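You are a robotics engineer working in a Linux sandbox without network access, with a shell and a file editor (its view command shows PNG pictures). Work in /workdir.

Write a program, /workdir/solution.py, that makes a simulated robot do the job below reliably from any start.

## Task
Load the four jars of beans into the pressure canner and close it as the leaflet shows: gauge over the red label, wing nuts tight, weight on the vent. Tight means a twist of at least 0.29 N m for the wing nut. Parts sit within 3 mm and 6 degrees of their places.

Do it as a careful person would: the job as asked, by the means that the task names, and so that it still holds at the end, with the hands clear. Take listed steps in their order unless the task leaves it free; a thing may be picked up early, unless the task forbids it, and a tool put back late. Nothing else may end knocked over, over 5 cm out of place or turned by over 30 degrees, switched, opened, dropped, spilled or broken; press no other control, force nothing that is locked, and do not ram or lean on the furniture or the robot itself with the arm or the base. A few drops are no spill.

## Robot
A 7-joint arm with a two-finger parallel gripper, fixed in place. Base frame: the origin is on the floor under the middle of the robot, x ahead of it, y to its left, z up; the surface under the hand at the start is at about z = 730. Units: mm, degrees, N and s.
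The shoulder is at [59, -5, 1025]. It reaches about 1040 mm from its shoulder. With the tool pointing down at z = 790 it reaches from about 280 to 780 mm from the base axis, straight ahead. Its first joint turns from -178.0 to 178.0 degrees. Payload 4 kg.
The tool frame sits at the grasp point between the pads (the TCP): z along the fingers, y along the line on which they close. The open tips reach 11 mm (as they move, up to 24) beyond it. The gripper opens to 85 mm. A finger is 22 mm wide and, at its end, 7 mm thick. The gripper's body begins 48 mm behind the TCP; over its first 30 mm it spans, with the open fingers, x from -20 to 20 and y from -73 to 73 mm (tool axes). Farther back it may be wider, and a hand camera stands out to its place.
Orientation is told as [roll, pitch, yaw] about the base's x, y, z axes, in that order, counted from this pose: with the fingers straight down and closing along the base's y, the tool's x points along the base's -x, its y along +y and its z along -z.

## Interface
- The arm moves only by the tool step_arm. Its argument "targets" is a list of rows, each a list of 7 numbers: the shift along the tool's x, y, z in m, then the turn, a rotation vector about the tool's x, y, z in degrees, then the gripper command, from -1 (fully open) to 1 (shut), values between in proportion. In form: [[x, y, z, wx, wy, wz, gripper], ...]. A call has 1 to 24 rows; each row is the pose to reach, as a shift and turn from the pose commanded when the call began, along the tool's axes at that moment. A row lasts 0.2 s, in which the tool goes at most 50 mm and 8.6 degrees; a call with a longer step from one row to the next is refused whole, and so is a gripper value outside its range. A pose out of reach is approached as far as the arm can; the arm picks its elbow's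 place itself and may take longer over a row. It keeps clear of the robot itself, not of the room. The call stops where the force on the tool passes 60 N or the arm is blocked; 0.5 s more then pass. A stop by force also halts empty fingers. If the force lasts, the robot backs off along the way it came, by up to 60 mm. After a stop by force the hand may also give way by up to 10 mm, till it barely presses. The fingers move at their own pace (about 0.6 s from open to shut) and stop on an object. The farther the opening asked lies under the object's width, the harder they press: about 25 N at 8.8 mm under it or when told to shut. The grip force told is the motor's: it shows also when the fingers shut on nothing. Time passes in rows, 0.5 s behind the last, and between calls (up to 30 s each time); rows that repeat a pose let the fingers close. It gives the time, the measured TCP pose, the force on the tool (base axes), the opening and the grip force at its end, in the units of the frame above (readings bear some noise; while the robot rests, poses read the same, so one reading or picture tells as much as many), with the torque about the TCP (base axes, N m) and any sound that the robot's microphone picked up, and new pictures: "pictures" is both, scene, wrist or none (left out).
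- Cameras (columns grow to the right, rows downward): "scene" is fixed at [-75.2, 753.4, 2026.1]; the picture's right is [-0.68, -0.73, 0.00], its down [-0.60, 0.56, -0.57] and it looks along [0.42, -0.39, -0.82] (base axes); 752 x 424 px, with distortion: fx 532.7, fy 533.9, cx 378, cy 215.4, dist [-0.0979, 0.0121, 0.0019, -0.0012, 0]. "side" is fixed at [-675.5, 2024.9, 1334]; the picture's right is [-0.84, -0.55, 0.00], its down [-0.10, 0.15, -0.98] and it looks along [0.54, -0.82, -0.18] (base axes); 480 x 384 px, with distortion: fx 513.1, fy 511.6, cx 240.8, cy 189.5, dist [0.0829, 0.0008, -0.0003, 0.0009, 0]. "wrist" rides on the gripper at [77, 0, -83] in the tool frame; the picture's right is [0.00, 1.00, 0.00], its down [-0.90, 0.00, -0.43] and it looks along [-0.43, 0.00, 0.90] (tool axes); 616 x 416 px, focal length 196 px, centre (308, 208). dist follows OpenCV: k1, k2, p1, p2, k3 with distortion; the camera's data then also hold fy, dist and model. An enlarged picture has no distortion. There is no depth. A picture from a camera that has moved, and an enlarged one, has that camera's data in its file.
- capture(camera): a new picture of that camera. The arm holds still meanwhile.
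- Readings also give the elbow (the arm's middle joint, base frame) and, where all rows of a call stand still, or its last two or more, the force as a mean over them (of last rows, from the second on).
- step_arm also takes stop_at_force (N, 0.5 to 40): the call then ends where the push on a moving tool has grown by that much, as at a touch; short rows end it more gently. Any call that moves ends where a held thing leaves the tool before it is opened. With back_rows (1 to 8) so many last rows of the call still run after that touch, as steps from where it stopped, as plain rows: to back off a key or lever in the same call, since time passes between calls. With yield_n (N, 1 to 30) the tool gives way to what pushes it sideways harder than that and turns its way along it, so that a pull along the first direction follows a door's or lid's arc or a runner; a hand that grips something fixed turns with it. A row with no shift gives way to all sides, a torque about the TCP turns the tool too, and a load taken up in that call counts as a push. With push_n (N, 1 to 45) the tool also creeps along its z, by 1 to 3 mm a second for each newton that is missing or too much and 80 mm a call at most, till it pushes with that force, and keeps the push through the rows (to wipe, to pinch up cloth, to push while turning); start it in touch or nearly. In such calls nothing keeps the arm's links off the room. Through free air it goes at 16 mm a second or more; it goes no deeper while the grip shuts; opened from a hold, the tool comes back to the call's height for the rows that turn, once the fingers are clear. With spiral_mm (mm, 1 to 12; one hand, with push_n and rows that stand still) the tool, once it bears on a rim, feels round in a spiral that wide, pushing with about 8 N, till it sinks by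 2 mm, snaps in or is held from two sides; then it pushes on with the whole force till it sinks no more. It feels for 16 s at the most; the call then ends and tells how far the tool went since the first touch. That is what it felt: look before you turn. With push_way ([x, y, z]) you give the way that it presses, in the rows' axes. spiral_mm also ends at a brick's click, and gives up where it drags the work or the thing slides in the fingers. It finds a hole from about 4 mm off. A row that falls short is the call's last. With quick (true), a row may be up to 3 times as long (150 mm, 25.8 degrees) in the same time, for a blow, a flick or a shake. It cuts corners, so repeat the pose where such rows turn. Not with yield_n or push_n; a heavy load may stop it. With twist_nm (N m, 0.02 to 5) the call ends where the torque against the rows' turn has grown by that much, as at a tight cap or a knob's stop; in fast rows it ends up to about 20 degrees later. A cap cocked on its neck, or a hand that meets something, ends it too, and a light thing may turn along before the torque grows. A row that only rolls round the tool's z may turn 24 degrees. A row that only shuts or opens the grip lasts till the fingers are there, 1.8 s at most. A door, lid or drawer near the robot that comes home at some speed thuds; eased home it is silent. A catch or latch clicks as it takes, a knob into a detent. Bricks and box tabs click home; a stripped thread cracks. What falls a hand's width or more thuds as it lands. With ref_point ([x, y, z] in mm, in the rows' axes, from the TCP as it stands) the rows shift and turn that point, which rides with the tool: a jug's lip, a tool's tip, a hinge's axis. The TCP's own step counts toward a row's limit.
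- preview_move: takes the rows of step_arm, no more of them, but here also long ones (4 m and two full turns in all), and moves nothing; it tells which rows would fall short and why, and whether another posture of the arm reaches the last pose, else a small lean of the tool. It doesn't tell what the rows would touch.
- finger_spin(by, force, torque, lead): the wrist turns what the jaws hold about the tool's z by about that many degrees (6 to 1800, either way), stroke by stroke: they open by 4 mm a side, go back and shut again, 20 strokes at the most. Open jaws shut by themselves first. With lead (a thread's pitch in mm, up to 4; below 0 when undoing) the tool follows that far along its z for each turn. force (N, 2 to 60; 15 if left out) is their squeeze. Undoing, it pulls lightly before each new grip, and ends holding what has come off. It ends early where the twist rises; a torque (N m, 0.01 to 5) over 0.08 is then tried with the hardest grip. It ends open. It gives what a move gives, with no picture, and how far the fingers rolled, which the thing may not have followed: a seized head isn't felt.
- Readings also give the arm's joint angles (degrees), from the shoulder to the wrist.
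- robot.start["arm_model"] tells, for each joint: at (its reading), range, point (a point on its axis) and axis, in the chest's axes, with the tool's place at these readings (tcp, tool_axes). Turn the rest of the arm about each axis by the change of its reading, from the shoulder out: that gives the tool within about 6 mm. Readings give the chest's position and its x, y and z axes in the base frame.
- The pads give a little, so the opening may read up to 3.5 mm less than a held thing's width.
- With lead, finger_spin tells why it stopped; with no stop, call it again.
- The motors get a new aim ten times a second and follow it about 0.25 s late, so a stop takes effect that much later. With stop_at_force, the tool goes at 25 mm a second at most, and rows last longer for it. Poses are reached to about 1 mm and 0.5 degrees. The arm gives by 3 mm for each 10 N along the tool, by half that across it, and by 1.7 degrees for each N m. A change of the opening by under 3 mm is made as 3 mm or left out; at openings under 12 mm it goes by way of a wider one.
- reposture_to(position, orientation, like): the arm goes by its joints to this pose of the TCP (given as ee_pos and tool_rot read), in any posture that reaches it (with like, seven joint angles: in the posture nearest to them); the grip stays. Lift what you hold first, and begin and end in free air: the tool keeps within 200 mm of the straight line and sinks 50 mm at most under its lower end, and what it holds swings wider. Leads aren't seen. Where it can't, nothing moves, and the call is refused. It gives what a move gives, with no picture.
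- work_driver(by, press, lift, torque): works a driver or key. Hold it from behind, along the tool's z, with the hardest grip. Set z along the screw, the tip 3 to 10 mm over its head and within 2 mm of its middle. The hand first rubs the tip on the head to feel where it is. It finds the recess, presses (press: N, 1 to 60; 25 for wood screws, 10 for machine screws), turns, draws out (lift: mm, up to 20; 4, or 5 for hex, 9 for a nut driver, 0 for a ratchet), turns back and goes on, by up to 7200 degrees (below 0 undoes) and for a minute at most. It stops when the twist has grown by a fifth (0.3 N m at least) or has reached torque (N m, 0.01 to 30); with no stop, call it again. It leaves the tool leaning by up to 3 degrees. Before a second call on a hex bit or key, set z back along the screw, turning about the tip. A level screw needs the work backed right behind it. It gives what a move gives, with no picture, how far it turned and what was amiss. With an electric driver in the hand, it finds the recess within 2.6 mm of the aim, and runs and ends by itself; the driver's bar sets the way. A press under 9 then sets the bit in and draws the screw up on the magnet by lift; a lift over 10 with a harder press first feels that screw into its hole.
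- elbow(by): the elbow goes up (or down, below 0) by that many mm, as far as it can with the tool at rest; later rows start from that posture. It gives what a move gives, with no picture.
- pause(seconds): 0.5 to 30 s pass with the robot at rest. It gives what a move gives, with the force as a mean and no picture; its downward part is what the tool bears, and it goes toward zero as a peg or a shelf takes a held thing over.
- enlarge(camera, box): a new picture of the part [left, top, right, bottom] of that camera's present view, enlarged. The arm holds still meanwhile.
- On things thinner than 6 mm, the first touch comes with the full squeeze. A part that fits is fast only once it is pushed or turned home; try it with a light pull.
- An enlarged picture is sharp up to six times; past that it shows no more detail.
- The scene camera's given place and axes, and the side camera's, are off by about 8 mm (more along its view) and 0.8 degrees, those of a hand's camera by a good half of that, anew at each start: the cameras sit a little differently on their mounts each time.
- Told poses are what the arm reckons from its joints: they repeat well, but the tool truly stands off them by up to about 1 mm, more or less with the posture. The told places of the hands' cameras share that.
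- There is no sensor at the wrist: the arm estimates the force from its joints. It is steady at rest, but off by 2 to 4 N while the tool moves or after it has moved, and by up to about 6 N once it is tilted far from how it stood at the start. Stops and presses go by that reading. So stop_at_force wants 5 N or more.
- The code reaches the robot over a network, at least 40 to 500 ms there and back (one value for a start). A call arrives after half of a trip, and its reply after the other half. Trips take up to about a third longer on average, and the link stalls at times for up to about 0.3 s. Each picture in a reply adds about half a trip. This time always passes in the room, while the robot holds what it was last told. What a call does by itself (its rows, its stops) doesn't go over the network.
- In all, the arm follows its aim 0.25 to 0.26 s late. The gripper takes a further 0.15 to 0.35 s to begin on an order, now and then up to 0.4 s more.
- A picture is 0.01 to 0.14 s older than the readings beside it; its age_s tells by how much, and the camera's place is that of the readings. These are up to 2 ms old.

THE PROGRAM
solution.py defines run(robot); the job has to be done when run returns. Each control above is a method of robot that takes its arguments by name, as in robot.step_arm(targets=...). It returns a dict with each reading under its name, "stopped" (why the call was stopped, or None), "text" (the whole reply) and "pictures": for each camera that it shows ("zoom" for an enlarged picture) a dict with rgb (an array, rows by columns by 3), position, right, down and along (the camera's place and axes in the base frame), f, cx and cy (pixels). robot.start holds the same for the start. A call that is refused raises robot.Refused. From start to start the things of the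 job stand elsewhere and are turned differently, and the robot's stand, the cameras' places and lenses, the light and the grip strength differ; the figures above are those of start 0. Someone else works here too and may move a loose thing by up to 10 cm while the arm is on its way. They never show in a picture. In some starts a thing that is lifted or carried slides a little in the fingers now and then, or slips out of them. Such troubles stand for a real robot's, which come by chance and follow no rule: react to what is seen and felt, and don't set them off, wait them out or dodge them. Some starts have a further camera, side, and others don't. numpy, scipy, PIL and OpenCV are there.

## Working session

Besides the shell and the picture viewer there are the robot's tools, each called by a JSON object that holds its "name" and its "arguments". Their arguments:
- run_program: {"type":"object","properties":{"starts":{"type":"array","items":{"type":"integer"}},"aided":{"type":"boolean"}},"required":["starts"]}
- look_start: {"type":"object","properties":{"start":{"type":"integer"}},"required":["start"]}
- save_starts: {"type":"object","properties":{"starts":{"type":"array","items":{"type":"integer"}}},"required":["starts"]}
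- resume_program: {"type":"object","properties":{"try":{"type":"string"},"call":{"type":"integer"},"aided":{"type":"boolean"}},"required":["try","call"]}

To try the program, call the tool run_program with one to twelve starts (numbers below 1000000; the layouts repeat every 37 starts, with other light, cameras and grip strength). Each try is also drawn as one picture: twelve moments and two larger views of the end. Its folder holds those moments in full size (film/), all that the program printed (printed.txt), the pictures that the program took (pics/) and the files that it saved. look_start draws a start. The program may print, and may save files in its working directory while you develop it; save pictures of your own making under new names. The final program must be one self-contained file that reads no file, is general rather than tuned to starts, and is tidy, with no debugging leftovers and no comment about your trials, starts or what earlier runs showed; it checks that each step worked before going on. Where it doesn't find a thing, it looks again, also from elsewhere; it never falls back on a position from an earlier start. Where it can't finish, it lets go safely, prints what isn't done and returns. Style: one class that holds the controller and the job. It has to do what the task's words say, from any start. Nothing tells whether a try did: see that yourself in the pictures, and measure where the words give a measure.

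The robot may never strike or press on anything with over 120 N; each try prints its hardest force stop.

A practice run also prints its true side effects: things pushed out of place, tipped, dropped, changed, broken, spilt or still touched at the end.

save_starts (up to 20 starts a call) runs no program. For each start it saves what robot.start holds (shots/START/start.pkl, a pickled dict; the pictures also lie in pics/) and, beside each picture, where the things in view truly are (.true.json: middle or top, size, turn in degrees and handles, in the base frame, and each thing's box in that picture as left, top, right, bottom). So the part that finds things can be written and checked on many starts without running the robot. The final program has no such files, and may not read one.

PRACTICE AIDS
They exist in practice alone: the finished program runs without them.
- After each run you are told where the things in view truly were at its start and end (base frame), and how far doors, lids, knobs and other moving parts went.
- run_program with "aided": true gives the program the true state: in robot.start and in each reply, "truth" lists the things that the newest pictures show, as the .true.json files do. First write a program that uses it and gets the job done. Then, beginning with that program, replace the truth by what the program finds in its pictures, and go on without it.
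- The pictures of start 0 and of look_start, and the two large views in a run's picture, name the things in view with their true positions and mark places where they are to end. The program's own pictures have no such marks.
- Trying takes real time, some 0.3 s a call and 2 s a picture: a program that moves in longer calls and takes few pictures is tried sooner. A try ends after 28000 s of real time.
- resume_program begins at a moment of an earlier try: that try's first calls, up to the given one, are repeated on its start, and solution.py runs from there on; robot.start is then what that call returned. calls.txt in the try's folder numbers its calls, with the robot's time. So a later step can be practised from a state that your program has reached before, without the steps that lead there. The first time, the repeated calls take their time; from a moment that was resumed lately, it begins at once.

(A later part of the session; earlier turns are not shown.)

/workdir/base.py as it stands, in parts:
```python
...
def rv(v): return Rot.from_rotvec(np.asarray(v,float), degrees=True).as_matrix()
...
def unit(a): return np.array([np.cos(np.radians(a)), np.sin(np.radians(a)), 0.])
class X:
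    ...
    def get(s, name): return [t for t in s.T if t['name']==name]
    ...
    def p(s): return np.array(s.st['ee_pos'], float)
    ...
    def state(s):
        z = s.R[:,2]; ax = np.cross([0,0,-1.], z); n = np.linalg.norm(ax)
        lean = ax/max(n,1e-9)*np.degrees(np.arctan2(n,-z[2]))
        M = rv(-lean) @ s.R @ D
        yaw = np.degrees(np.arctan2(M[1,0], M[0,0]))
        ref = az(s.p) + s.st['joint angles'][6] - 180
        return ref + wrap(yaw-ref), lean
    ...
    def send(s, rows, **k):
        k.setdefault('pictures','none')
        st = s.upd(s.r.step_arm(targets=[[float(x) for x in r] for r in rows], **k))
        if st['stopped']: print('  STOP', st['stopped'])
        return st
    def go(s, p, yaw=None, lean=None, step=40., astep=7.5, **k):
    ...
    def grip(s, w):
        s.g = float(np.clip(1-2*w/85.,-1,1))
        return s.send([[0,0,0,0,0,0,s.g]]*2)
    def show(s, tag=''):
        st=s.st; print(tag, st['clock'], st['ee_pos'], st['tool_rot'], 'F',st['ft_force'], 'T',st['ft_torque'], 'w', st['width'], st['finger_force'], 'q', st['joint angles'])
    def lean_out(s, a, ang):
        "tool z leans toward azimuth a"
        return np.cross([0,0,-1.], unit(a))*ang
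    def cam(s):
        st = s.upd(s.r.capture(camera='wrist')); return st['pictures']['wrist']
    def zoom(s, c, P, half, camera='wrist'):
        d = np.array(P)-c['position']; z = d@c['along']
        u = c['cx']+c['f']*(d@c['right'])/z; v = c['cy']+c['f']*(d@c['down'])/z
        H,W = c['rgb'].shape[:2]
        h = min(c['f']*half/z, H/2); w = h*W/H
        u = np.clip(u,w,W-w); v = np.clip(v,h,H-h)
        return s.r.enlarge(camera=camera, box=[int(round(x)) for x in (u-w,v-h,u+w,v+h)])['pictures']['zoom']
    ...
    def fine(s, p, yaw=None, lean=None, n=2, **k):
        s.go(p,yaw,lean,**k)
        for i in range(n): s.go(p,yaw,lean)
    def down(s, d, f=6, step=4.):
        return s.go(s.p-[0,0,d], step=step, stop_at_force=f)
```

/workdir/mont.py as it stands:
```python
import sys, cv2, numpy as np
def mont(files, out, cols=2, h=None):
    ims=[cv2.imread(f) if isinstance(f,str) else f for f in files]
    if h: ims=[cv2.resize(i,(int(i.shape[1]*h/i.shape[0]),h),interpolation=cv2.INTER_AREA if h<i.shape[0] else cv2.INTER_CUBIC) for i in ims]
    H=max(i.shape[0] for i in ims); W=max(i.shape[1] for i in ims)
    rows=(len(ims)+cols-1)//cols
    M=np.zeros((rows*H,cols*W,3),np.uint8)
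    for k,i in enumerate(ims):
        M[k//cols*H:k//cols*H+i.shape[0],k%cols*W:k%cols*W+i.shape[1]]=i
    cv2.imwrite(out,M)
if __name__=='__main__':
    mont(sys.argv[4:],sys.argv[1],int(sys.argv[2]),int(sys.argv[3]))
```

View /workdir/tmp/a.png

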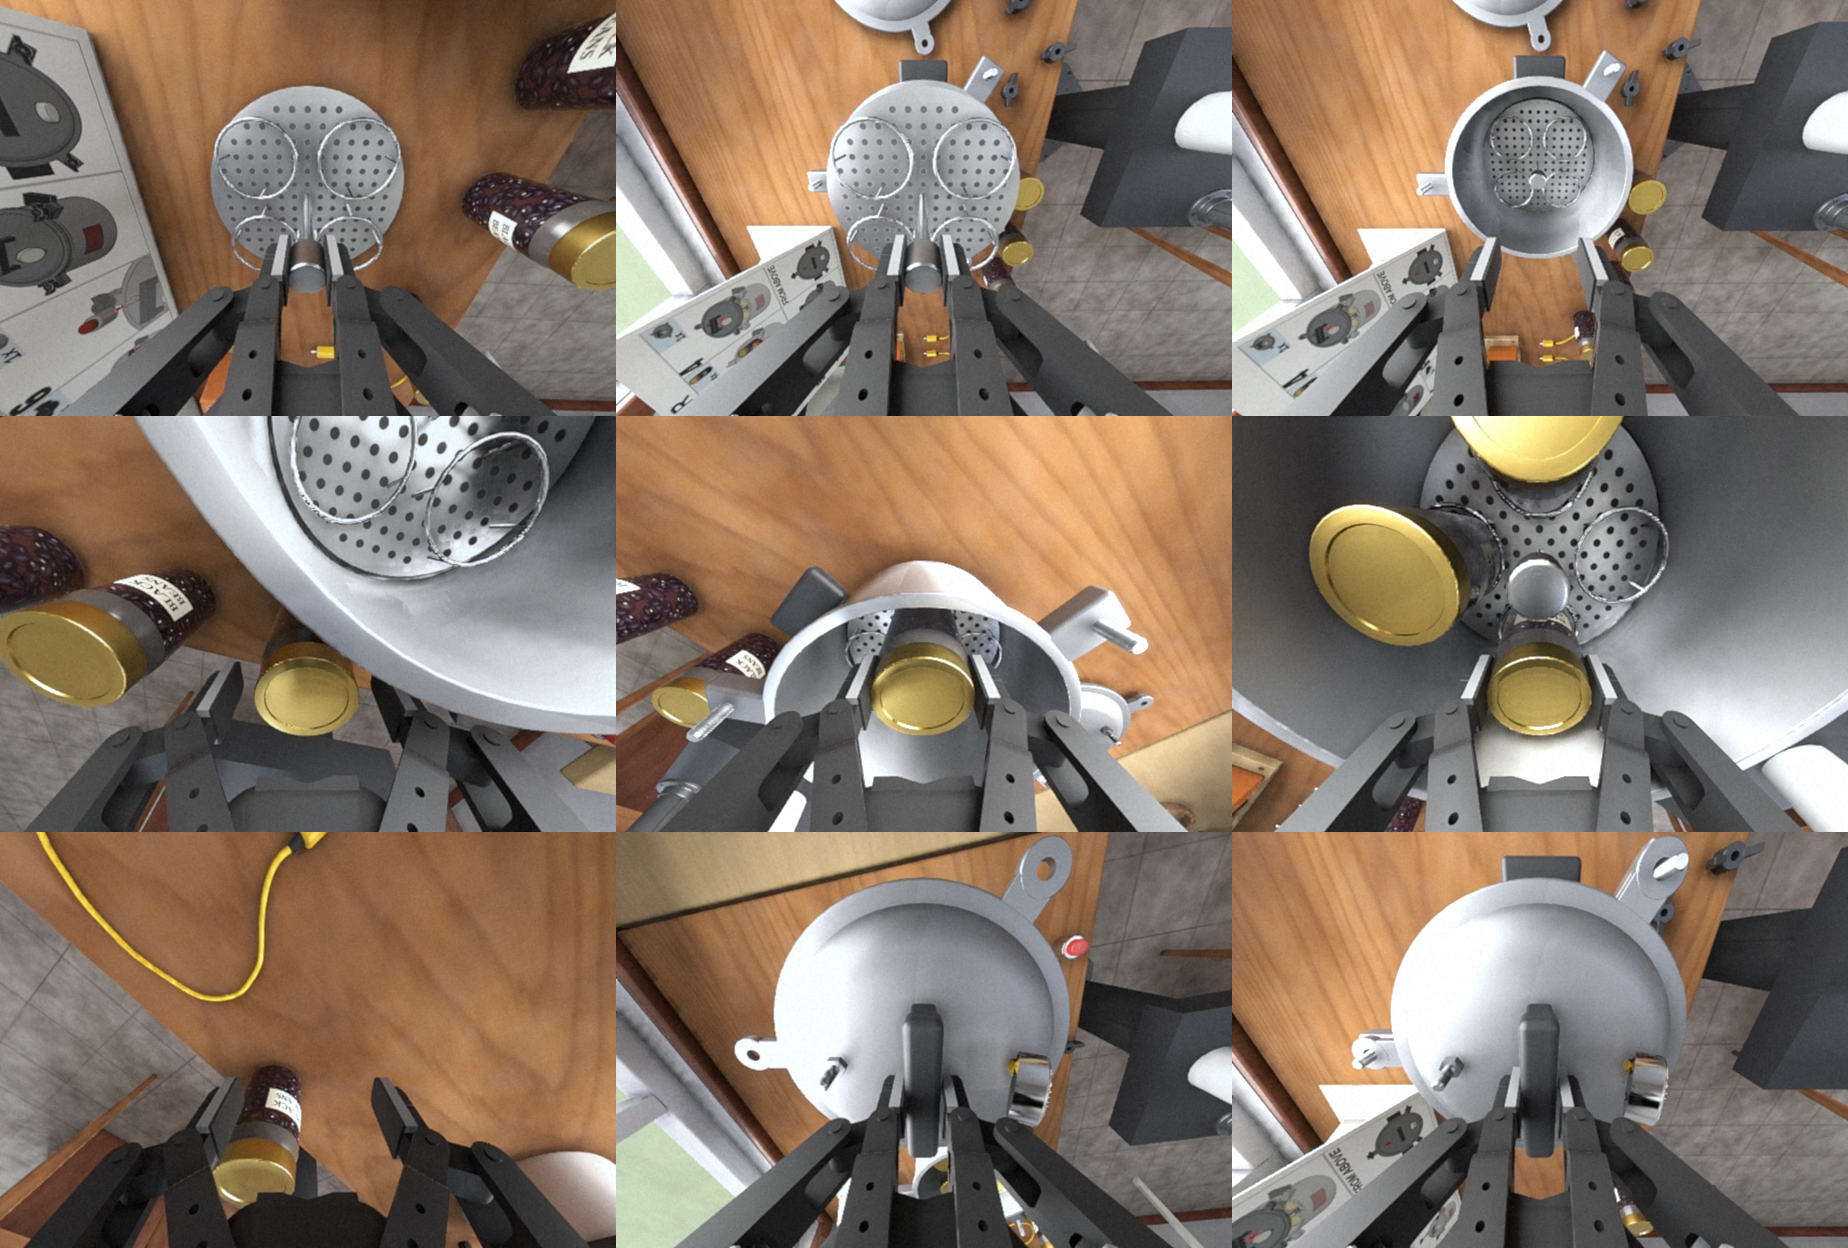

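```bash
cd /workdir; cat > exp.py <<'E'
def run(robot):
    x = X(robot); x.g=1
    pot=np.array([559.3,65.55,0]); Z=lambda z:np.array([0,0,z]); O=[0,0,0]
    x.show(); x.grip(45); x.go(pot+Z(1020))
    N=np.array([421.6,-159.4,0]); S=pot+133*unit(119.8)
    x.go(N+Z(1020),-138-180,O); x.go(N+Z(800)); x.cam(); x.fine(N+Z(760),-138-180,O); x.grip(0); x.show('nut'); x.cam()
    x.go(N+Z(1000)); x.go(S+Z(1000),-60,O); x.fine(S+Z(935),-60,O); x.show(); c=x.cam(); x.zoom(c,S+Z(900),35)
    st=x.down(20,5,step=1); x.show('touch'); c=x.cam(); x.zoom(c,S+Z(900),35)
    st=x.send([[0,0,0,0,0,0,1]]*8,push_n=8); print(st['text'][:300]); x.show('push')
    for k in range(6):
        st=x.send([[0,0,0,0,0,10*(i+1),1] for i in range(3)],push_n=6,twist_nm=0.5); x.show('turn')
    print(st['text'])
    c=x.cam(); x.zoom(c,S+Z(900),35)
E
cat base.py exp.py > solution.py
```

```text
(no output)
```

{"name": "resume_program", "arguments": {"try": "006_start0", "call": 128, "aided": true}}

```text
start 0: the program ran to its end; ended at 223 s after 30 calls; force stops 0; side effects: cn nut2 is still touched; picture: runs/007_start0/film.png
truly, at the start (base frame, mm): canner pot middle [577.0, 65.0, 813.0], turned -90.0 degrees; jar rack middle [585.0, 339.0, 792.0], turned -86.0 degrees; bean jar middle [437.0, 503.0, 782.0], turned 96.0 degrees; bean jar middle [399.0, 99.0, 782.0], turned -88.0 degrees; bean jar middle [388.0, 329.0, 782.0], turned 128.0 degrees; bean jar middle [388.0, 215.0, 782.0], turned 66.0 degrees; canner lid middle [616.0, -240.0, 768.0], turned -101.0 degrees; vent weight middle [375.0, -274.0, 750.0], turned -52.0 degrees; wing nut middle [414.0, -49.0, 742.0], turned 86.0 degrees; wing nut middle [353.0, -100.0, 742.0], turned -166.0 degrees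; wing nut middle [421.0, -160.0, 742.0], turned 42.0 degrees
truly, at the end (base frame, mm): canner pot middle [577.0, 65.0, 813.0], turned -90.0 degrees; jar rack middle [560.0, 65.0, 798.0], turned -91.0 degrees; bean jar middle [371.0, 474.0, 782.0], turned 97.0 degrees; bean jar middle [601.0, 107.0, 796.0], turned -60.0 degrees; bean jar middle [517.0, 108.0, 796.0], turned 37.0 degrees; bean jar middle [603.0, 23.0, 796.0], turned -13.0 degrees; canner lid middle [577.0, 64.0, 906.0], turned -90.0 degrees; vent weight middle [375.0, -274.0, 750.0], turned -52.0 degrees; wing nut middle [414.0, -49.0, 742.0], turned 86.0 degrees; wing nut middle [353.0, -100.0, 742.0], turned -166.0 degrees; wing nut middle [493.0, 180.0, 902.0], turned 122.0 degrees; leaflet middle [862.0, 422.0, 863.0], turned -90.0 degrees
.8] [-0.1, 0.0, 89.8] F [0.1, -1.9, -5.5] T [0.5, -0.02, 0.07] w 19.6 25.0 q [16.1, 31.8, 14.0, 84.9, -8.2, 64.1, -90.7]
nut 193.5 [422.0, -159.3, 759.8] [-0.4, -0.1, 42.1] F [0.3, -1.0, 2.0] T [0.15, 0.11, 0.03] w 24.0 25.3 q [-10.5, 39.2, 19.0, 117.4, -26.8, 27.1, -88.5]
 207.3 [493.1, 180.8, 934.6] [0.3, 0.1, -60.1] F [0.3, -0.5, 1.6] T [0.01, 0.04, 0.24] w 24.0 24.8 q [6.9, 29.7, -23.6, 91.2, 13.0, 61.5, 86.0]
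  STOP stopped in row 13: the force on the tool changed by as much as was asked; the commanded pose now lies on the row's line, as far along as the tool got
touch 211.1 [493.5, 180.2, 925.3] [0.2, 0.1, -60.1] F [0.2, -0.5, 2.3] T [0.09, 0.12, 0.36] w 24.0 25.0 q [7.0, 30.4, -23.5, 92.1, 13.3, 60.1, 85.8]
clock: 213.9
ee_pos: [492.8, 179.9, 922.4]
tool_rot: [0.2, 0.0, -60.1]
ft_force: [0.4, -2.9, 2.0]
mean force: [-0.64, -2.4, 6.74]
ft_torque: [0.2, 0.03, 0.29]
width: 24.0
finger_force: 25.3
joint angles: [7.1, 30.5, -23.4, 92.5, 13.5, 59.6, 85.6]
elbow: [269.8, 20.0, 1389.0]
joints allow a turn abou
push 213.9 [492.8, 179.9, 922.4] [0.2, 0.0, -60.1] F [0.4, -2.9, 2.0] T [0.2, 0.03, 0.29] w 24.0 25.3 q [7.1, 30.5, -23.4, 92.5, 13.5, 59.6, 85.6]
turn 215.4 [492.8, 179.7, 921.3] [0.0, 0.1, -89.8] F [-3.2, -4.0, 3.7] T [0.13, -0.28, 0.09] w 24.0 25.0 q [11.8, 29.6, -16.0, 92.6, 9.0, 58.9, 59.8]
turn 216.9 [492.1, 179.9, 920.5] [0.0, 0.0, -119.6] F [-2.7, -3.7, 5.8] T [0.11, -0.17, 0.16] w 24.0 24.7 q [16.7, 28.9, -8.6, 92.9, 4.9, 58.5, 33.6]
turn 218.3 [491.8, 180.3, 920.4] [0.0, -0.1, -149.6] F [-2.9, -4.5, 4.9] T [0.33, -0.02, 0.19] w 24.0 25.1 q [21.7, 28.6, -1.2, 93.0, 0.8, 58.5, 7.2]
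turn 219.8 [491.9, 180.4, 919.9] [0.0, 0.0, -179.8] F [-3.6, -2.5, 4.6] T [0.05, -0.02, 0.25] w 24.0 24.5 q [26.7, 28.4, 6.1, 93.3, -3.4, 58.5, -19.2]
turn 221.3 [492.2, 180.9, 919.8] [0.1, -0.2, 150.5] F [-4.4, -3.5, 6.6] T [0.24, 0.07, 0.16] w 24.0 24.7 q [31.4, 28.8, 13.4, 93.2, -7.6, 59.1, -45.2]
turn 222.7 [492.4, 181.3, 919.9] [0.0, -0.1, 120.6] F [-2.7, -1.0, 6.0] T [0.14, 0.19, 0.22] w 24.0 24.7 q [36.3, 29.2, 20.8, 93.6, -11.7, 59.3, -71.4]
clock: 222.7
ee_pos: [492.4, 181.3, 919.9]
tool_rot: [0.0, -0.1, 120.6]
ft_force: [-2.7, -1.0, 6.0]
ft_torque: [0.14, 0.19, 0.22]
width: 24.0
finger_force: 24.7
joint angles: [36.3, 29.2, 20.8, 93.6, -11.7, 59.3, -71.4]
elbow: [230.1, 118.2, 1390.7]
joints allow a turn about the tool's z of: [150.0, -310.0]
chest position: [-0.1, -0.2, 1024.7]
chest axes: [[1.0, 0.0, 0.0002], [0.0, 1.0, 0.0001], [-0.0002, -0.0001, 1.0]]
```

```bash
cd /workdir; tail -4 runs/007_start0/calls.txt; cat > exp.py <<'E'
def run(robot):
    x = X(robot); x.g=1
    pot=np.array([559.3,65.55,0]); Z=lambda z:np.array([0,0,z]); O=[0,0,0]
    S=pot+133*unit(119.8)
    for k in range(12):
        x.grip(62); z=x.p[2]; x.show('open')
        y,_=x.state()
        x.send([[0,0,0,0,0,-22.5*(i+1),x.g] for i in range(8)])
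        x.go(S+Z(z),y+180,O)
        c=x.cam(); x.zoom(c,S+Z(900),35)
        x.grip(0); x.show('shut')
        st=x.send([[0,0,0.00005*i,0,0,12*(i+1),1] for i in range(15)],twist_nm=0.35); x.show('turn')
        if st['stopped']: print(st['text']); break
    print(robot.pause(seconds=1)['text'])
    x.grip(62);  x.show('open');c=x.cam(); x.zoom(c,S+Z(900),35)
E
cat base.py exp.py > solution.py
```

```text
155 221.3 s step_arm
156 222.7 s step_arm
157 222.9 s capture
158 223.2 s enlarge
```

{"name": "resume_program", "arguments": {"try": "007_start0", "call": 156, "aided": true}}

```text
start 0: the program ran to its end; ended at 239 s after 11 calls; force stops 0; side effects: none; picture: runs/008_start0/film.png
truly, at the start (base frame, mm): canner pot middle [577.0, 65.0, 813.0], turned -90.0 degrees; jar rack middle [585.0, 339.0, 792.0], turned -86.0 degrees; bean jar middle [437.0, 503.0, 782.0], turned 96.0 degrees; bean jar middle [399.0, 99.0, 782.0], turned -88.0 degrees; bean jar middle [388.0, 329.0, 782.0], turned 128.0 degrees; bean jar middle [388.0, 215.0, 782.0], turned 66.0 degrees; canner lid middle [616.0, -240.0, 768.0], turned -101.0 degrees; vent weight middle [375.0, -274.0, 750.0], turned -52.0 degrees; wing nut middle [414.0, -49.0, 742.0], turned 86.0 degrees; wing nut middle [353.0, -100.0, 742.0], turned -166.0 degrees; wing nut middle [421.0, -160.0, 742.0], turned 42.0 degrees
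truly, at the end (base frame, mm): canner pot middle [577.0, 65.0, 813.0], turned -90.0 degrees; bean jar middle [371.0, 474.0, 782.0], turned 97.0 degrees; canner lid middle [577.0, 64.0, 906.0], turned -90.0 degrees; vent weight middle [375.0, -274.0, 750.0], turned -52.0 degrees; wing nut middle [414.0, -49.0, 742.0], turned 86.0 degrees; wing nut middle [353.0, -100.0, 742.0], turned -166.0 degrees; wing nut middle [493.0, 180.0, 902.0], turned 10.0 degrees; leaflet middle [862.0, 422.0, 863.0], turned -90.0 degrees
open 224.8 [492.3, 181.1, 920.0] [0.0, -0.1, 120.4] F [0.0, -0.1, 0.5] T [0.22, 0.09, 0.12] w 62.0 0.0 q [36.4, 29.2, 20.8, 93.7, -11.7, 59.3, -71.6]
shut 231.2 [492.5, 181.1, 920.3] [-0.3, -0.1, -59.8] F [-1.3, -1.2, 1.5] T [0.02, 0.23, -0.08] w 24.0 24.9 q [-16.2, 51.9, -75.9, 91.2, 51.2, 78.5, 54.3]
  STOP stopped in row 10: the torque grew by the amount asked; the commanded pose is now the measured one
turn 235.3 [493.4, 180.8, 919.8] [0.1, -0.1, -171.7] F [0.6, 0.0, 1.8] T [-0.09, 0.07, -0.03] w 24.0 25.2 q [-7.5, 38.1, -49.6, 91.6, 31.3, 65.2, -41.3]
clock: 235.3
ee_pos: [493.4, 180.8, 919.8]
tool_rot: [0.1, -0.1, -171.7]
ft_force: [0.6, 0.0, 1.8]
ft_torque: [-0.09, 0.07, -0.03]
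width: 24.0
finger_force: 25.2
joint angles: [-7.5, 38.1, -49.6, 91.6, 31.3, 65.2, -41.3]
elbow: [312.9, -40.8, 1359.0]
joints allow a turn about the tool's z of: [220.0, -250.0]
chest position: [0.1, -0.1, 1024.7]
chest axes: [[1.0, 0.0, 0.0], [0.0, 1.0, 0.0], [0.0, 0.0, 1.0]]
stopped in row 10: the torque grew by the amount asked; the commanded pose is now the measured one
clock: 237.1
ee_pos: [493.4, 180.7, 919.8]
tool_rot: [0.1, -0.1, -171.6]
ft_force: [-0.2, 0.6, 2.1]
mean force: [0.06, 0.53, 2.0]
ft_torque: [-0.07, 0.06, -0.01]
width: 24.0
finger_force: 25.2
joint angles: [-7.5, 38.2, -49.7, 91.6, 31.3, 65.2, -41.3]
elbow: [312.9, -40.8, 1359.0]
chest position: [0.1, -0.1, 1024.7]
chest axes: [[1.0, 0.0, 0.0], [0.0, 1.0, 0.0], [0.0, 0.0, 1.0]]
open 238.6 [493.4, 180.7, 919.8] [0.1, -0.1, -171.6] F [-0.2, 0.9, 1.8] T [-0.09, 0.05, 0.04] w 62.0 0.1 q [-7.5, 38.2, -49.7, 91.6, 31.3, 65.2, -41.3]
```

```bash
cd /workdir; python3 mont.py tmp/a.png 3 416 runs/007_start0/pics/*zoom.png runs/008_start0/pics/*zoom.png runs/008_start0/pics/1*wrist.png; ls runs/008_start0/pics; cat runs/008_start0/calls.txt | tail -12
```

```text
193_wrist.json
193_wrist.png
194_zoom.json
194_zoom.png
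200_wrist.json
200_wrist.png
201_zoom.json
201_zoom.png
156 222.7 s step_arm
157 224.8 s step_arm
158 228.1 s step_arm
159 228.9 s step_arm
160 229.1 s capture
161 229.4 s enlarge
162 231.2 s step_arm
163 235.3 s step_arm
164 237.1 s pause
165 238.6 s step_arm
166 238.8 s capture
167 239.0 s enlarge
```

View /workdir/tmp/a.png

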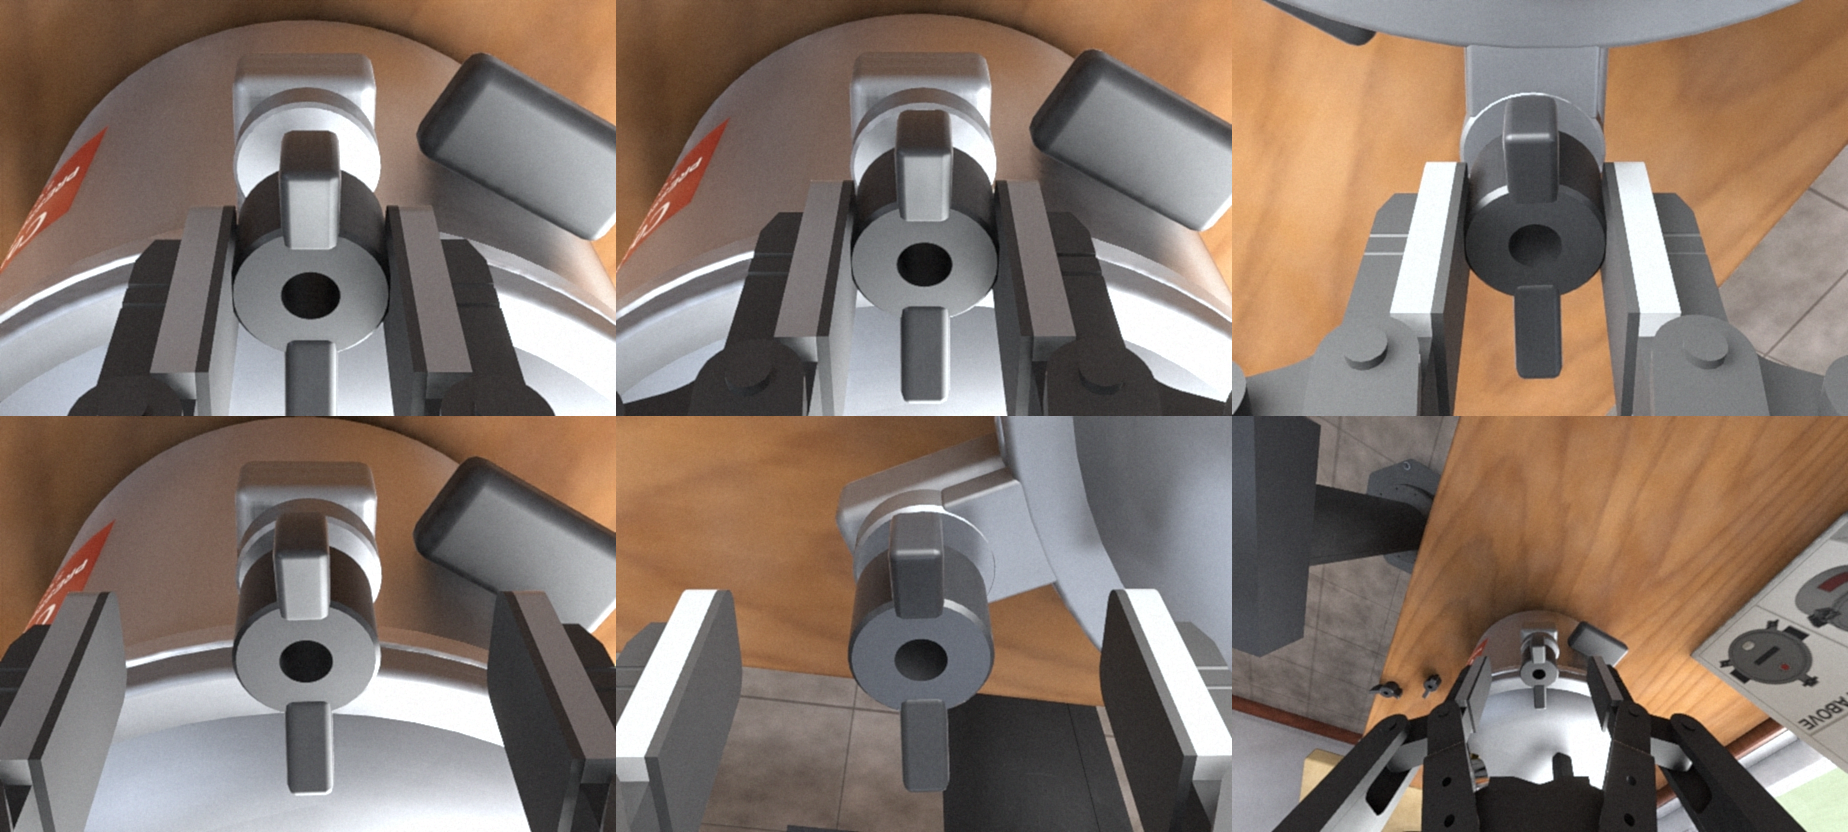

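```bash
cd /workdir; cat > exp.py <<'E'
def run(robot):
    x = X(robot); x.g=1-2*62/85
    pot=np.array([559.3,65.55,0]); Z=lambda z:np.array([0,0,z]); O=[0,0,0]
    S=pot+133*unit(119.8)
    z=919.5
    for k in range(14):
        y,_=x.state()
        if y<-150: x.go(S+Z(z),y+180,O)
        x.grip(0); T=[x.st['ft_torque'][2]]; F=[]
        for j in range(4):
            st=x.send([[0,0,0.00005*i,0,0,15*(i+1),1] for i in range(3)]); T.append(st['ft_torque'][2]);F.append(st['ft_force'][2])
            if 'sound' in st['text'] or 'crack' in st['text']: print(st['text'])
        w=x.st['width']; x.grip(62); z=x.p[2]; x.cam()
        print(k,'z',z,'yaw',x.st['tool_rot'][2],'w',w,T,F,x.st['ft_torque'][2],[(t['centre'],t['yaw'],t['foot_top_z']) for t in x.get('wing nut') if t['centre'][2]>800])
        if abs(np.mean(T[3:]))>.6: break
E
cat base.py exp.py > solution.py
```

```text
(no output)
```

{"name": "resume_program", "arguments": {"try": "008_start0", "call": 165, "aided": true}}

```text
start 0: the program ran to its end; ended at 409 s after 99 calls; force stops 0; side effects: none; picture: runs/009_start0/film.png
truly, at the start (base frame, mm): canner pot middle [577.0, 65.0, 813.0], turned -90.0 degrees; jar rack middle [585.0, 339.0, 792.0], turned -86.0 degrees; bean jar middle [437.0, 503.0, 782.0], turned 96.0 degrees; bean jar middle [399.0, 99.0, 782.0], turned -88.0 degrees; bean jar middle [388.0, 329.0, 782.0], turned 128.0 degrees; bean jar middle [388.0, 215.0, 782.0], turned 66.0 degrees; canner lid middle [616.0, -240.0, 768.0], turned -101.0 degrees; vent weight middle [375.0, -274.0, 750.0], turned -52.0 degrees; wing nut middle [414.0, -49.0, 742.0], turned 86.0 degrees; wing nut middle [353.0, -100.0, 742.0], turned -166.0 degrees; wing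 nut middle [421.0, -160.0, 742.0], turned 42.0 degrees
truly, at the end (base frame, mm): canner pot middle [577.0, 65.0, 813.0], turned -91.0 degrees; bean jar middle [371.0, 474.0, 782.0], turned 97.0 degrees; canner lid middle [577.0, 64.0, 906.0], turned -91.0 degrees; vent weight middle [375.0, -274.0, 750.0], turned -52.0 degrees; wing nut middle [414.0, -49.0, 742.0], turned 86.0 degrees; wing nut middle [353.0, -100.0, 742.0], turned -166.0 degrees; wing nut middle [493.0, 181.0, 895.0], turned -136.0 degrees; leaflet middle [862.0, 422.0, 863.0], turned -90.0 degrees
0 z 919.3 yaw -171.9 w 24.0 [0.2, 0.17, 0.14, 0.15, 0.15] [0.7, 0.7, 1.8, 0.7] 0.13 [([493.0, 180.0, 901.0], -169.0, [889.0, 913.0])]
1 z 918.8 yaw -171.5 w 24.0 [0.14, 0.22, 0.0, 0.06, 0.15] [0.8, 0.4, 2.0, 0.6] 0.11 [([493.0, 181.0, 900.0], 11.0, [888.0, 912.0])]
2 z 917.7 yaw -171.6 w 24.0 [0.16, 0.03, 0.21, 0.1, -0.03] [1.2, 1.2, 1.6, 1.3] -0.09 [([493.0, 181.0, 900.0], -169.0, [888.0, 912.0])]
3 z 916.8 yaw -171.6 w 24.0 [0.09, 0.2, 0.05, 0.03, 0.08] [0.5, 1.0, 1.7, 1.6] 0.1 [([493.0, 181.0, 899.0], 12.0, [887.0, 911.0])]
4 z 916.6 yaw -171.6 w 24.0 [0.08, 0.07, 0.16, 0.18, 0.2] [1.5, 1.4, 1.5, 0.7] 0.16 [([493.0, 181.0, 898.0], -168.0, [886.0, 910.0])]
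5 z 916.1 yaw -171.9 w 24.0 [0.07, 0.08, 0.26, 0.15, 0.19] [2.0, 0.5, 1.6, 2.1] 0.18 [([493.0, 181.0, 898.0], 13.0, [886.0, 910.0])]
6 z 915.3 yaw -172.4 w 23.6 [-0.01, 0.17, 0.11, 0.25, 0.08] [0.3, 1.9, 1.5, 0.1] 0.1 [([493.0, 181.0, 897.0], -166.0, [885.0, 909.0])]
7 z 914.9 yaw -172.9 w 23.6 [0.27, 0.16, 0.07, 0.01, 0.12] [0.4, 1.2, 1.5, 1.0] 0.01 [([493.0, 181.0, 897.0], 15.0, [885.0, 909.0])]
8 z 914.2 yaw -173.3 w 22.4 [0.18, 0.25, 0.09, 0.25, -0.06] [1.2, 1.3, 1.5, 3.6] -0.08 [([493.0, 181.0, 896.0], -152.0, [884.0, 908.0])]
9 z 914.0 yaw -173.2 w 22.0 [0.04, 0.11, 0.17, 0.15, 0.27] [2.5, 2.6, 1.7, 1.4] 0.11 [([493.0, 181.0, 895.0], 28.0, [883.0, 907.0])]
10 z 913.8 yaw -173.6 w 24.4 [0.12, 0.22, 0.08, 0.41, 1.4] [1.6, 1.6, 0.9, 2.7] 0.26 [([493.0, 181.0, 895.0], -136.0, [883.0, 907.0])]
```

```bash
cd /workdir
cat > exp.py <<'E'
def run(robot):
    x = X(robot); x.g=1
    pot=np.array([559.3,65.55,0]); Z=lambda z:np.array([0,0,z]); O=[0,0,0]
    x.grip(45); x.go(pot+Z(1020))
    N=np.array([421.6,-159.4,0]); S=pot+133*unit(-0.2)
    TH=-22
    def at(P,yaw,back,lyaw=None,n=1,**k):
        L=x.lean_out(yaw if lyaw is None else lyaw,TH); x.fine(P-back*(rv(L)@[0,0,-1.]),yaw,L,n=n,**k)
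    def nut(): 
        x.cam(); return [(t['centre'],t['yaw'],t['tilt']) for t in x.get('wing nut') if t['centre'][2]>800]
    at(N+Z(1000),-138,18,n=0); at(N+Z(800),-138,18); at(N+Z(743),-138,18); x.grip(0); x.show('nut')
    x.go(x.p+Z(260)); at(S+Z(1000),-175,18,n=0); at(S+Z(916),-175,18); c=x.cam(); x.zoom(c,S+Z(900),35)
    x.down(20,6,step=1); x.show('touch'); print(nut())
    x.grip(32); print(nut())
    z=891+12.5
    for k in range(16):
        L=x.lean_out(-175,TH)
        at(S+Z(z+22),x.state()[0],24,-175,n=0)
        at(S+Z(z+22),-175+90-0,24,-175,n=0) if k else None
        if k==0:
            at(S+Z(z),-175,24,-175,n=0); at(S+Z(z),-175-90-45,24,-175,n=0)
        else:
            at(S+Z(z),-175+90,24,-175,n=0); x.show('in'); at(S+Z(z),-175-90,24,-175,n=0); x.show('mid'); at(S+Z(z),-175-90-22,24,-175,n=0);at(S+Z(z),-175-90-45,24,-175,n=0)
        x.show('end'); print(k,nut()); z-=0.6
        if k in(0,5): c=x.cam(); x.zoom(c,S+Z(900),45); robot.enlarge(camera='scene',box=[340,100,440,200])
        if x.st['ft_torque'][2]>.7: break
        at(S+Z(z),-175-90-25,24,-175,n=0)
E
cat base.py exp.py > solution.py
```

```text
(no output)
```

{"name": "resume_program", "arguments": {"try": "006_start0", "call": 128, "aided": true}}

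```text
start 0: the program ran to its end; ended at 516 s after 180 calls; force stops 0; side effects: cn lid is still touched; picture: runs/010_start0/film.png
truly, at the start (base frame, mm): canner pot middle [577.0, 65.0, 813.0], turned -90.0 degrees; jar rack middle [585.0, 339.0, 792.0], turned -86.0 degrees; bean jar middle [437.0, 503.0, 782.0], turned 96.0 degrees; bean jar middle [399.0, 99.0, 782.0], turned -88.0 degrees; bean jar middle [388.0, 329.0, 782.0], turned 128.0 degrees; bean jar middle [388.0, 215.0, 782.0], turned 66.0 degrees; canner lid middle [616.0, -240.0, 768.0], turned -101.0 degrees; vent weight middle [375.0, -274.0, 750.0], turned -52.0 degrees; wing nut middle [414.0, -49.0, 742.0], turned 86.0 degrees; wing nut middle [353.0, -100.0, 742.0], turned -166.0 degrees; wing nut middle [421.0, -160.0, 742.0], turned 42.0 degrees
truly, at the end (base frame, mm): canner pot middle [587.0, 80.0, 813.0], turned -80.0 degrees; bean jar middle [371.0, 474.0, 782.0], turned 97.0 degrees; canner lid middle [588.0, 80.0, 906.0], turned -80.0 degrees; vent weight middle [375.0, -274.0, 750.0], turned -52.0 degrees; wing nut middle [414.0, -49.0, 742.0], turned 86.0 degrees; wing nut middle [353.0, -100.0, 742.0], turned -166.0 degrees; wing nut middle [701.0, 100.0, 895.0], turned 13.0 degrees; leaflet middle [862.0, 422.0, 863.0], turned -90.0 degrees
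 0.5 q [37.8, 44.7, 57.3, 87.2, -53.2, 51.5, -97.2]
10 [([692.0, 64.0, 896.0], -90.0, 0)]
in 426.5 [682.4, 63.9, 920.1] [22.0, 0.1, -85.1] F [1.0, -1.4, 3.3] T [0.32, 0.51, 0.17] w 31.6 0.1 q [8.4, 34.9, 4.1, 86.4, -3.7, 36.9, 91.9]
mid 433.0 [683.8, 65.3, 919.2] [-21.8, -0.1, 95.0] F [-1.5, -3.1, 1.0] T [0.34, 0.22, 0.14] w 32.0 0.8 q [34.5, 42.1, 49.8, 87.1, -46.9, 47.8, -56.2]
end 435.8 [683.9, 63.7, 919.5] [-16.1, -15.9, 52.0] F [0.5, 0.1, 4.8] T [0.2, 0.02, 0.28] w 32.0 0.9 q [38.6, 45.4, 59.2, 88.0, -55.8, 52.0, -95.5]
11 [([692.0, 64.0, 895.0], 90.0, 0)]
in 446.2 [683.2, 64.1, 918.5] [22.1, 0.0, -85.1] F [-0.3, -1.4, 2.6] T [0.09, 0.05, 0.25] w 31.6 0.1 q [9.8, 35.0, 6.3, 86.5, -5.9, 36.7, 93.7]
mid 452.6 [683.5, 66.4, 917.9] [-22.0, -0.2, 94.8] F [0.6, -4.5, 4.0] T [0.25, 0.15, 0.22] w 31.2 0.1 q [35.3, 42.6, 51.2, 87.4, -48.5, 48.1, -55.5]
end 455.4 [684.6, 67.1, 920.0] [-15.7, -15.6, 52.2] F [-3.7, -5.8, 1.0] T [0.21, -0.2, 0.11] w 31.6 0.1 q [39.0, 46.0, 60.1, 87.2, -56.1, 53.3, -95.6]
12 [([699.0, 98.0, 895.0], 12.0, 0)]
in 465.8 [683.7, 64.6, 919.4] [22.2, 0.0, -84.6] F [-0.1, -0.8, 3.4] T [0.2, 0.35, 0.3] w 31.6 0.1 q [10.5, 35.0, 7.5, 86.5, -7.3, 36.7, 95.2]
mid 473.0 [683.7, 64.0, 917.6] [-21.8, -0.1, 95.1] F [-0.2, -1.5, 2.7] T [0.27, 0.13, 0.2] w 31.6 0.1 q [35.3, 43.0, 52.0, 87.2, -49.1, 48.9, -54.6]
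end 475.7 [683.8, 64.9, 918.0] [-16.0, -15.3, 52.2] F [-0.7, -2.0, 3.6] T [0.33, 0.07, 0.15] w 31.6 0.1 q [39.4, 46.5, 60.9, 87.6, -56.6, 53.3, -95.1]
13 [([701.0, 100.0, 895.0], 13.0, 0)]
in 486.2 [683.2, 64.5, 916.9] [21.7, 0.1, -85.1] F [0.0, -2.4, 2.2] T [0.47, 0.21, 0.21] w 31.6 0.0 q [11.7, 35.4, 9.4, 86.2, -8.9, 37.3, 95.9]
mid 492.5 [682.8, 64.2, 916.6] [-22.0, -0.1, 95.3] F [-0.7, -1.7, 3.3] T [0.2, 0.09, 0.17] w 31.6 0.1 q [35.7, 43.1, 52.5, 87.8, -50.1, 48.6, -53.5]
end 495.2 [683.1, 64.5, 916.7] [-16.2, -15.5, 52.3] F [-1.5, -1.1, 3.9] T [0.37, 0.13, -0.07] w 31.6 0.0 q [39.6, 46.6, 61.3, 88.2, -57.6, 53.1, -94.1]
14 [([701.0, 100.0, 895.0], 13.0, 0)]
in 505.9 [682.8, 64.3, 916.5] [22.1, 0.0, -85.2] F [-0.9, -1.1, 3.2] T [0.25, -0.02, 0.11] w 31.6 0.2 q [12.4, 35.2, 10.4, 86.8, -9.9, 36.6, 96.6]
mid 512.0 [684.4, 63.7, 917.6] [-22.0, 0.1, 94.7] F [-0.7, -1.1, 2.5] T [0.28, -0.01, 0.08] w 31.6 0.1 q [36.4, 43.7, 54.0, 87.4, -50.7, 49.4, -53.9]
end 514.8 [683.5, 63.9, 916.5] [-16.0, -15.3, 52.0] F [-1.1, -0.5, 3.1] T [0.06, -0.07, 0.01] w 31.6 0.0 q [39.9, 47.2, 62.4, 87.9, -58.2, 54.0, -94.3]
15 [([701.0, 100.0, 895.0], 13.0, 0)]
```

```bash
cd /workdir; grep -v "^in\|^mid" runs/010_start0/printed.txt | cut -c1-125 | head -28; grep -c . runs/010_start0/calls.txt; grep -n capture runs/010_start0/calls.txt | tail -22 | tr '\n' ';'; python3 mont.py tmp/a.png 3 416 runs/010_start0/pics/*zoom.png
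```

```text
nut 195.5 [417.0, -164.2, 760.7] [0.2, 22.2, -137.9] F [-1.0, -0.7, 1.7] T [0.12, -0.06, 0.04] w 24.0 24.6 q [-50.9, 40.8, -1
  STOP stopped in row 13: the force on the tool changed by as much as was asked; the commanded pose now lies on the row's lin
touch 208.4 [685.7, 63.8, 921.0] [0.1, 22.2, -174.8] F [0.1, -1.7, 3.5] T [0.31, 0.18, 0.06] w 24.0 24.9 q [8.9, 35.1, 5.0, 8
[([692.0, 64.0, 902.0], 5.0, 0)]
[([692.0, 64.0, 902.0], 5.0, 0)]
end 216.5 [683.9, 64.8, 926.6] [-16.2, -15.2, 52.3] F [0.4, -1.3, 2.6] T [0.12, 0.02, 0.24] w 32.5 0.5 q [29.2, 38.4, 39.0, 8
0 [([692.0, 64.0, 902.0], -89.0, 0)]
end 236.9 [683.7, 64.8, 926.4] [-15.9, -15.7, 52.1] F [0.0, 0.4, 3.7] T [0.09, -0.03, 0.01] w 32.0 0.6 q [29.7, 38.6, 40.4, 8
1 [([692.0, 64.0, 902.0], 91.0, 0)]
end 256.3 [684.0, 64.5, 924.6] [-16.2, -15.4, 52.1] F [1.5, -0.2, 3.3] T [0.2, 0.0, 0.11] w 32.5 0.6 q [31.3, 39.4, 42.9, 86.
2 [([692.0, 64.0, 901.0], -89.0, 0)]
end 275.6 [683.9, 64.8, 925.4] [-15.9, -15.4, 52.4] F [0.5, -0.2, 5.2] T [0.28, 0.1, 0.11] w 32.5 0.0 q [32.2, 40.1, 45.3, 86
3 [([692.0, 64.0, 900.0], 92.0, 0)]
end 295.1 [683.9, 63.9, 924.4] [-16.0, -15.4, 52.0] F [1.8, 0.4, 4.1] T [-0.04, -0.05, 0.2] w 32.5 0.6 q [33.3, 40.8, 47.4, 8
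4 [([692.0, 64.0, 900.0], -89.0, 0)]
end 315.2 [684.3, 64.0, 922.7] [-16.1, -15.4, 52.3] F [2.3, -0.7, 5.1] T [0.3, 0.05, 0.12] w 32.5 0.9 q [34.4, 41.6, 49.5, 87
5 [([692.0, 64.0, 899.0], 90.0, 0)]
end 335.9 [684.2, 64.3, 922.2] [-16.0, -15.6, 52.3] F [-0.9, -1.4, 4.3] T [0.22, -0.06, 0.13] w 32.5 0.8 q [34.9, 42.1, 50.8,
6 [([692.0, 64.0, 898.0], -89.0, 0)]
end 356.1 [683.9, 64.7, 921.7] [-16.2, -15.5, 52.5] F [0.2, -1.2, 4.4] T [0.0, -0.24, -0.03] w 32.5 1.0 q [35.9, 42.7, 52.6, 
7 [([692.0, 64.0, 898.0], 91.0, 0)]
end 376.2 [684.0, 64.5, 921.8] [-16.4, -15.2, 52.2] F [-1.1, -1.6, 4.3] T [0.37, -0.04, 0.01] w 32.5 1.3 q [37.3, 43.7, 55.1,
8 [([692.0, 64.0, 897.0], -89.0, 0)]
end 396.3 [684.0, 64.1, 920.9] [-16.0, -15.8, 52.2] F [0.5, -0.7, 3.3] T [0.35, 0.07, 0.2] w 31.6 0.1 q [37.1, 43.8, 55.6, 87
9 [([692.0, 64.0, 897.0], 90.0, 0)]
end 416.1 [684.1, 64.5, 920.5] [-16.0, -15.3, 52.2] F [2.4, -0.8, 3.1] T [0.27, 0.16, 0.22] w 32.0 0.5 q [37.8, 44.7, 57.3, 8
10 [([692.0, 64.0, 896.0], -90.0, 0)]
end 435.8 [683.9, 63.7, 919.5] [-16.1, -15.9, 52.0] F [0.5, 0.1, 4.8] T [0.2, 0.02, 0.28] w 32.0 0.9 q [38.6, 45.4, 59.2, 88.
308
127:127 176.9 s capture;142:142 204.8 s capture;145:145 208.6 s capture;147:147 210.3 s capture;151:151 216.6 s capture;152:152 216.9 s capture;164:164 237.1 s capture;174:174 256.4 s capture;184:184 275.9 s capture;194:194 295.2 s capture;204:204 315.4 s capture;205:205 315.6 s capture;217:217 336.1 s capture;227:227 356.3 s capture;237:237 376.4 s capture;247:247 396.5 s capture;257:257 416.3 s capture;267:267 435.9 s capture;277:277 455.6 s capture;287:287 475.9 s capture;297:297 495.4 s capture;307:307 515.0 s capture;
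```

View /workdir/tmp/a.png

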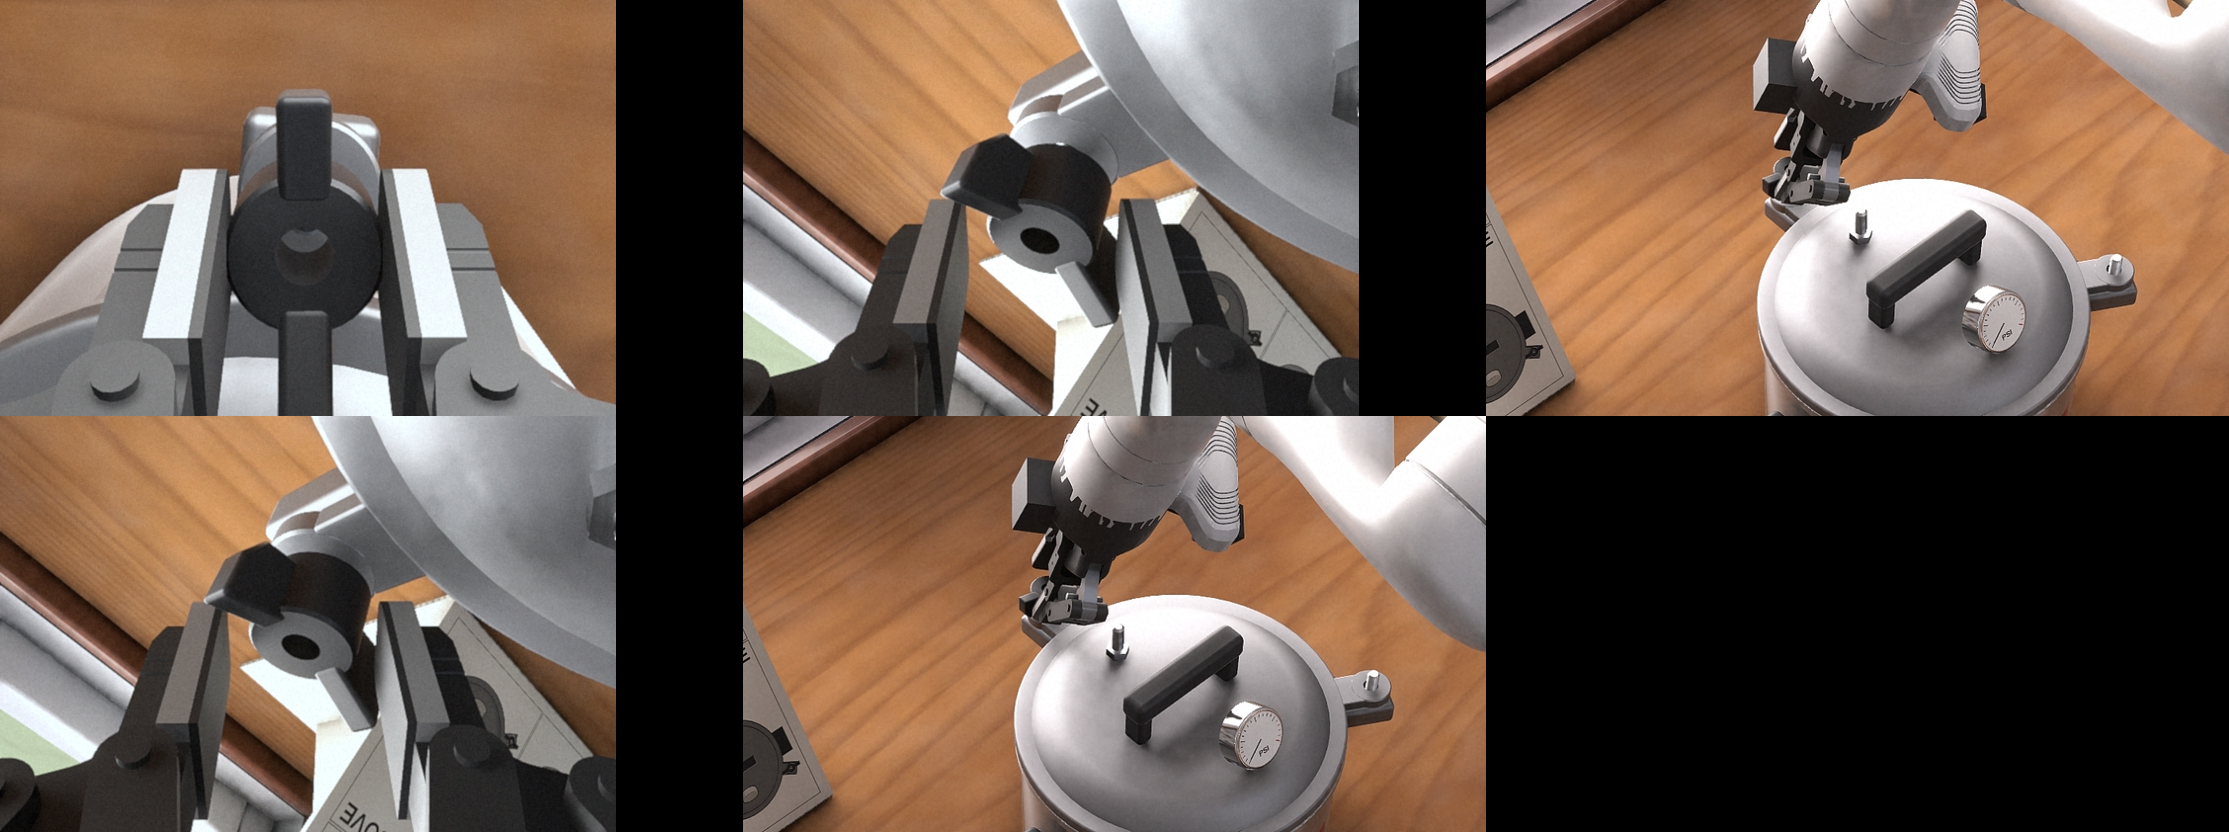

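```bash
cd /workdir; cat > exp.py <<'E'
def run(robot):
    x = X(robot); x.g=1-2*32/85
    pot=np.array([559.3,65.55,0]); Z=lambda z:np.array([0,0,z]); O=[0,0,0]
    S=pot+133*unit(-0.2)
    TH=-22; L=x.lean_out(-175,TH); ax=rv(L)@[0,0,-1.]
    def at(P,yaw,back=24.3,n=0,**k):
        x.fine(P-back*ax,yaw,L,n=n,**k)
    def nut(): 
        x.cam(); return [(t['centre'],t['yaw']) for t in x.get('wing nut')+x.get('canner pot') if t['centre'][2]>800]
    at(S+Z(896),-175-90-25); at(S+Z(920),-175-90-25); x.grip(28); at(S+Z(920),-85); at(S+Z(897),-85,n=1)
    x.down(10,5,step=.5); x.show('touch'); z=x.p[2]+24.3*ax[2]; print('tipz',z)
    z=max(z+1.0,892.5)
    at(S+Z(z),-85); x.show(); at(S+Z(z),-125); x.show()
    for y in range(-130,-262,-6):
        at(S+Z(z),y); st=x.st; print(y,round(x.state()[0],1),'Tz %.2f Tax %.2f'%(st['ft_torque'][2],-np.dot(st['ft_torque'],ax)),st['ft_force'],st['width'],st['ee_pos'],nut() if y<-160 else '', [l for l in st['text'].split('\n') if 'sound' in l or 'crack' in l])
E
cat base.py exp.py > solution.py
```

```text
(no output)
```

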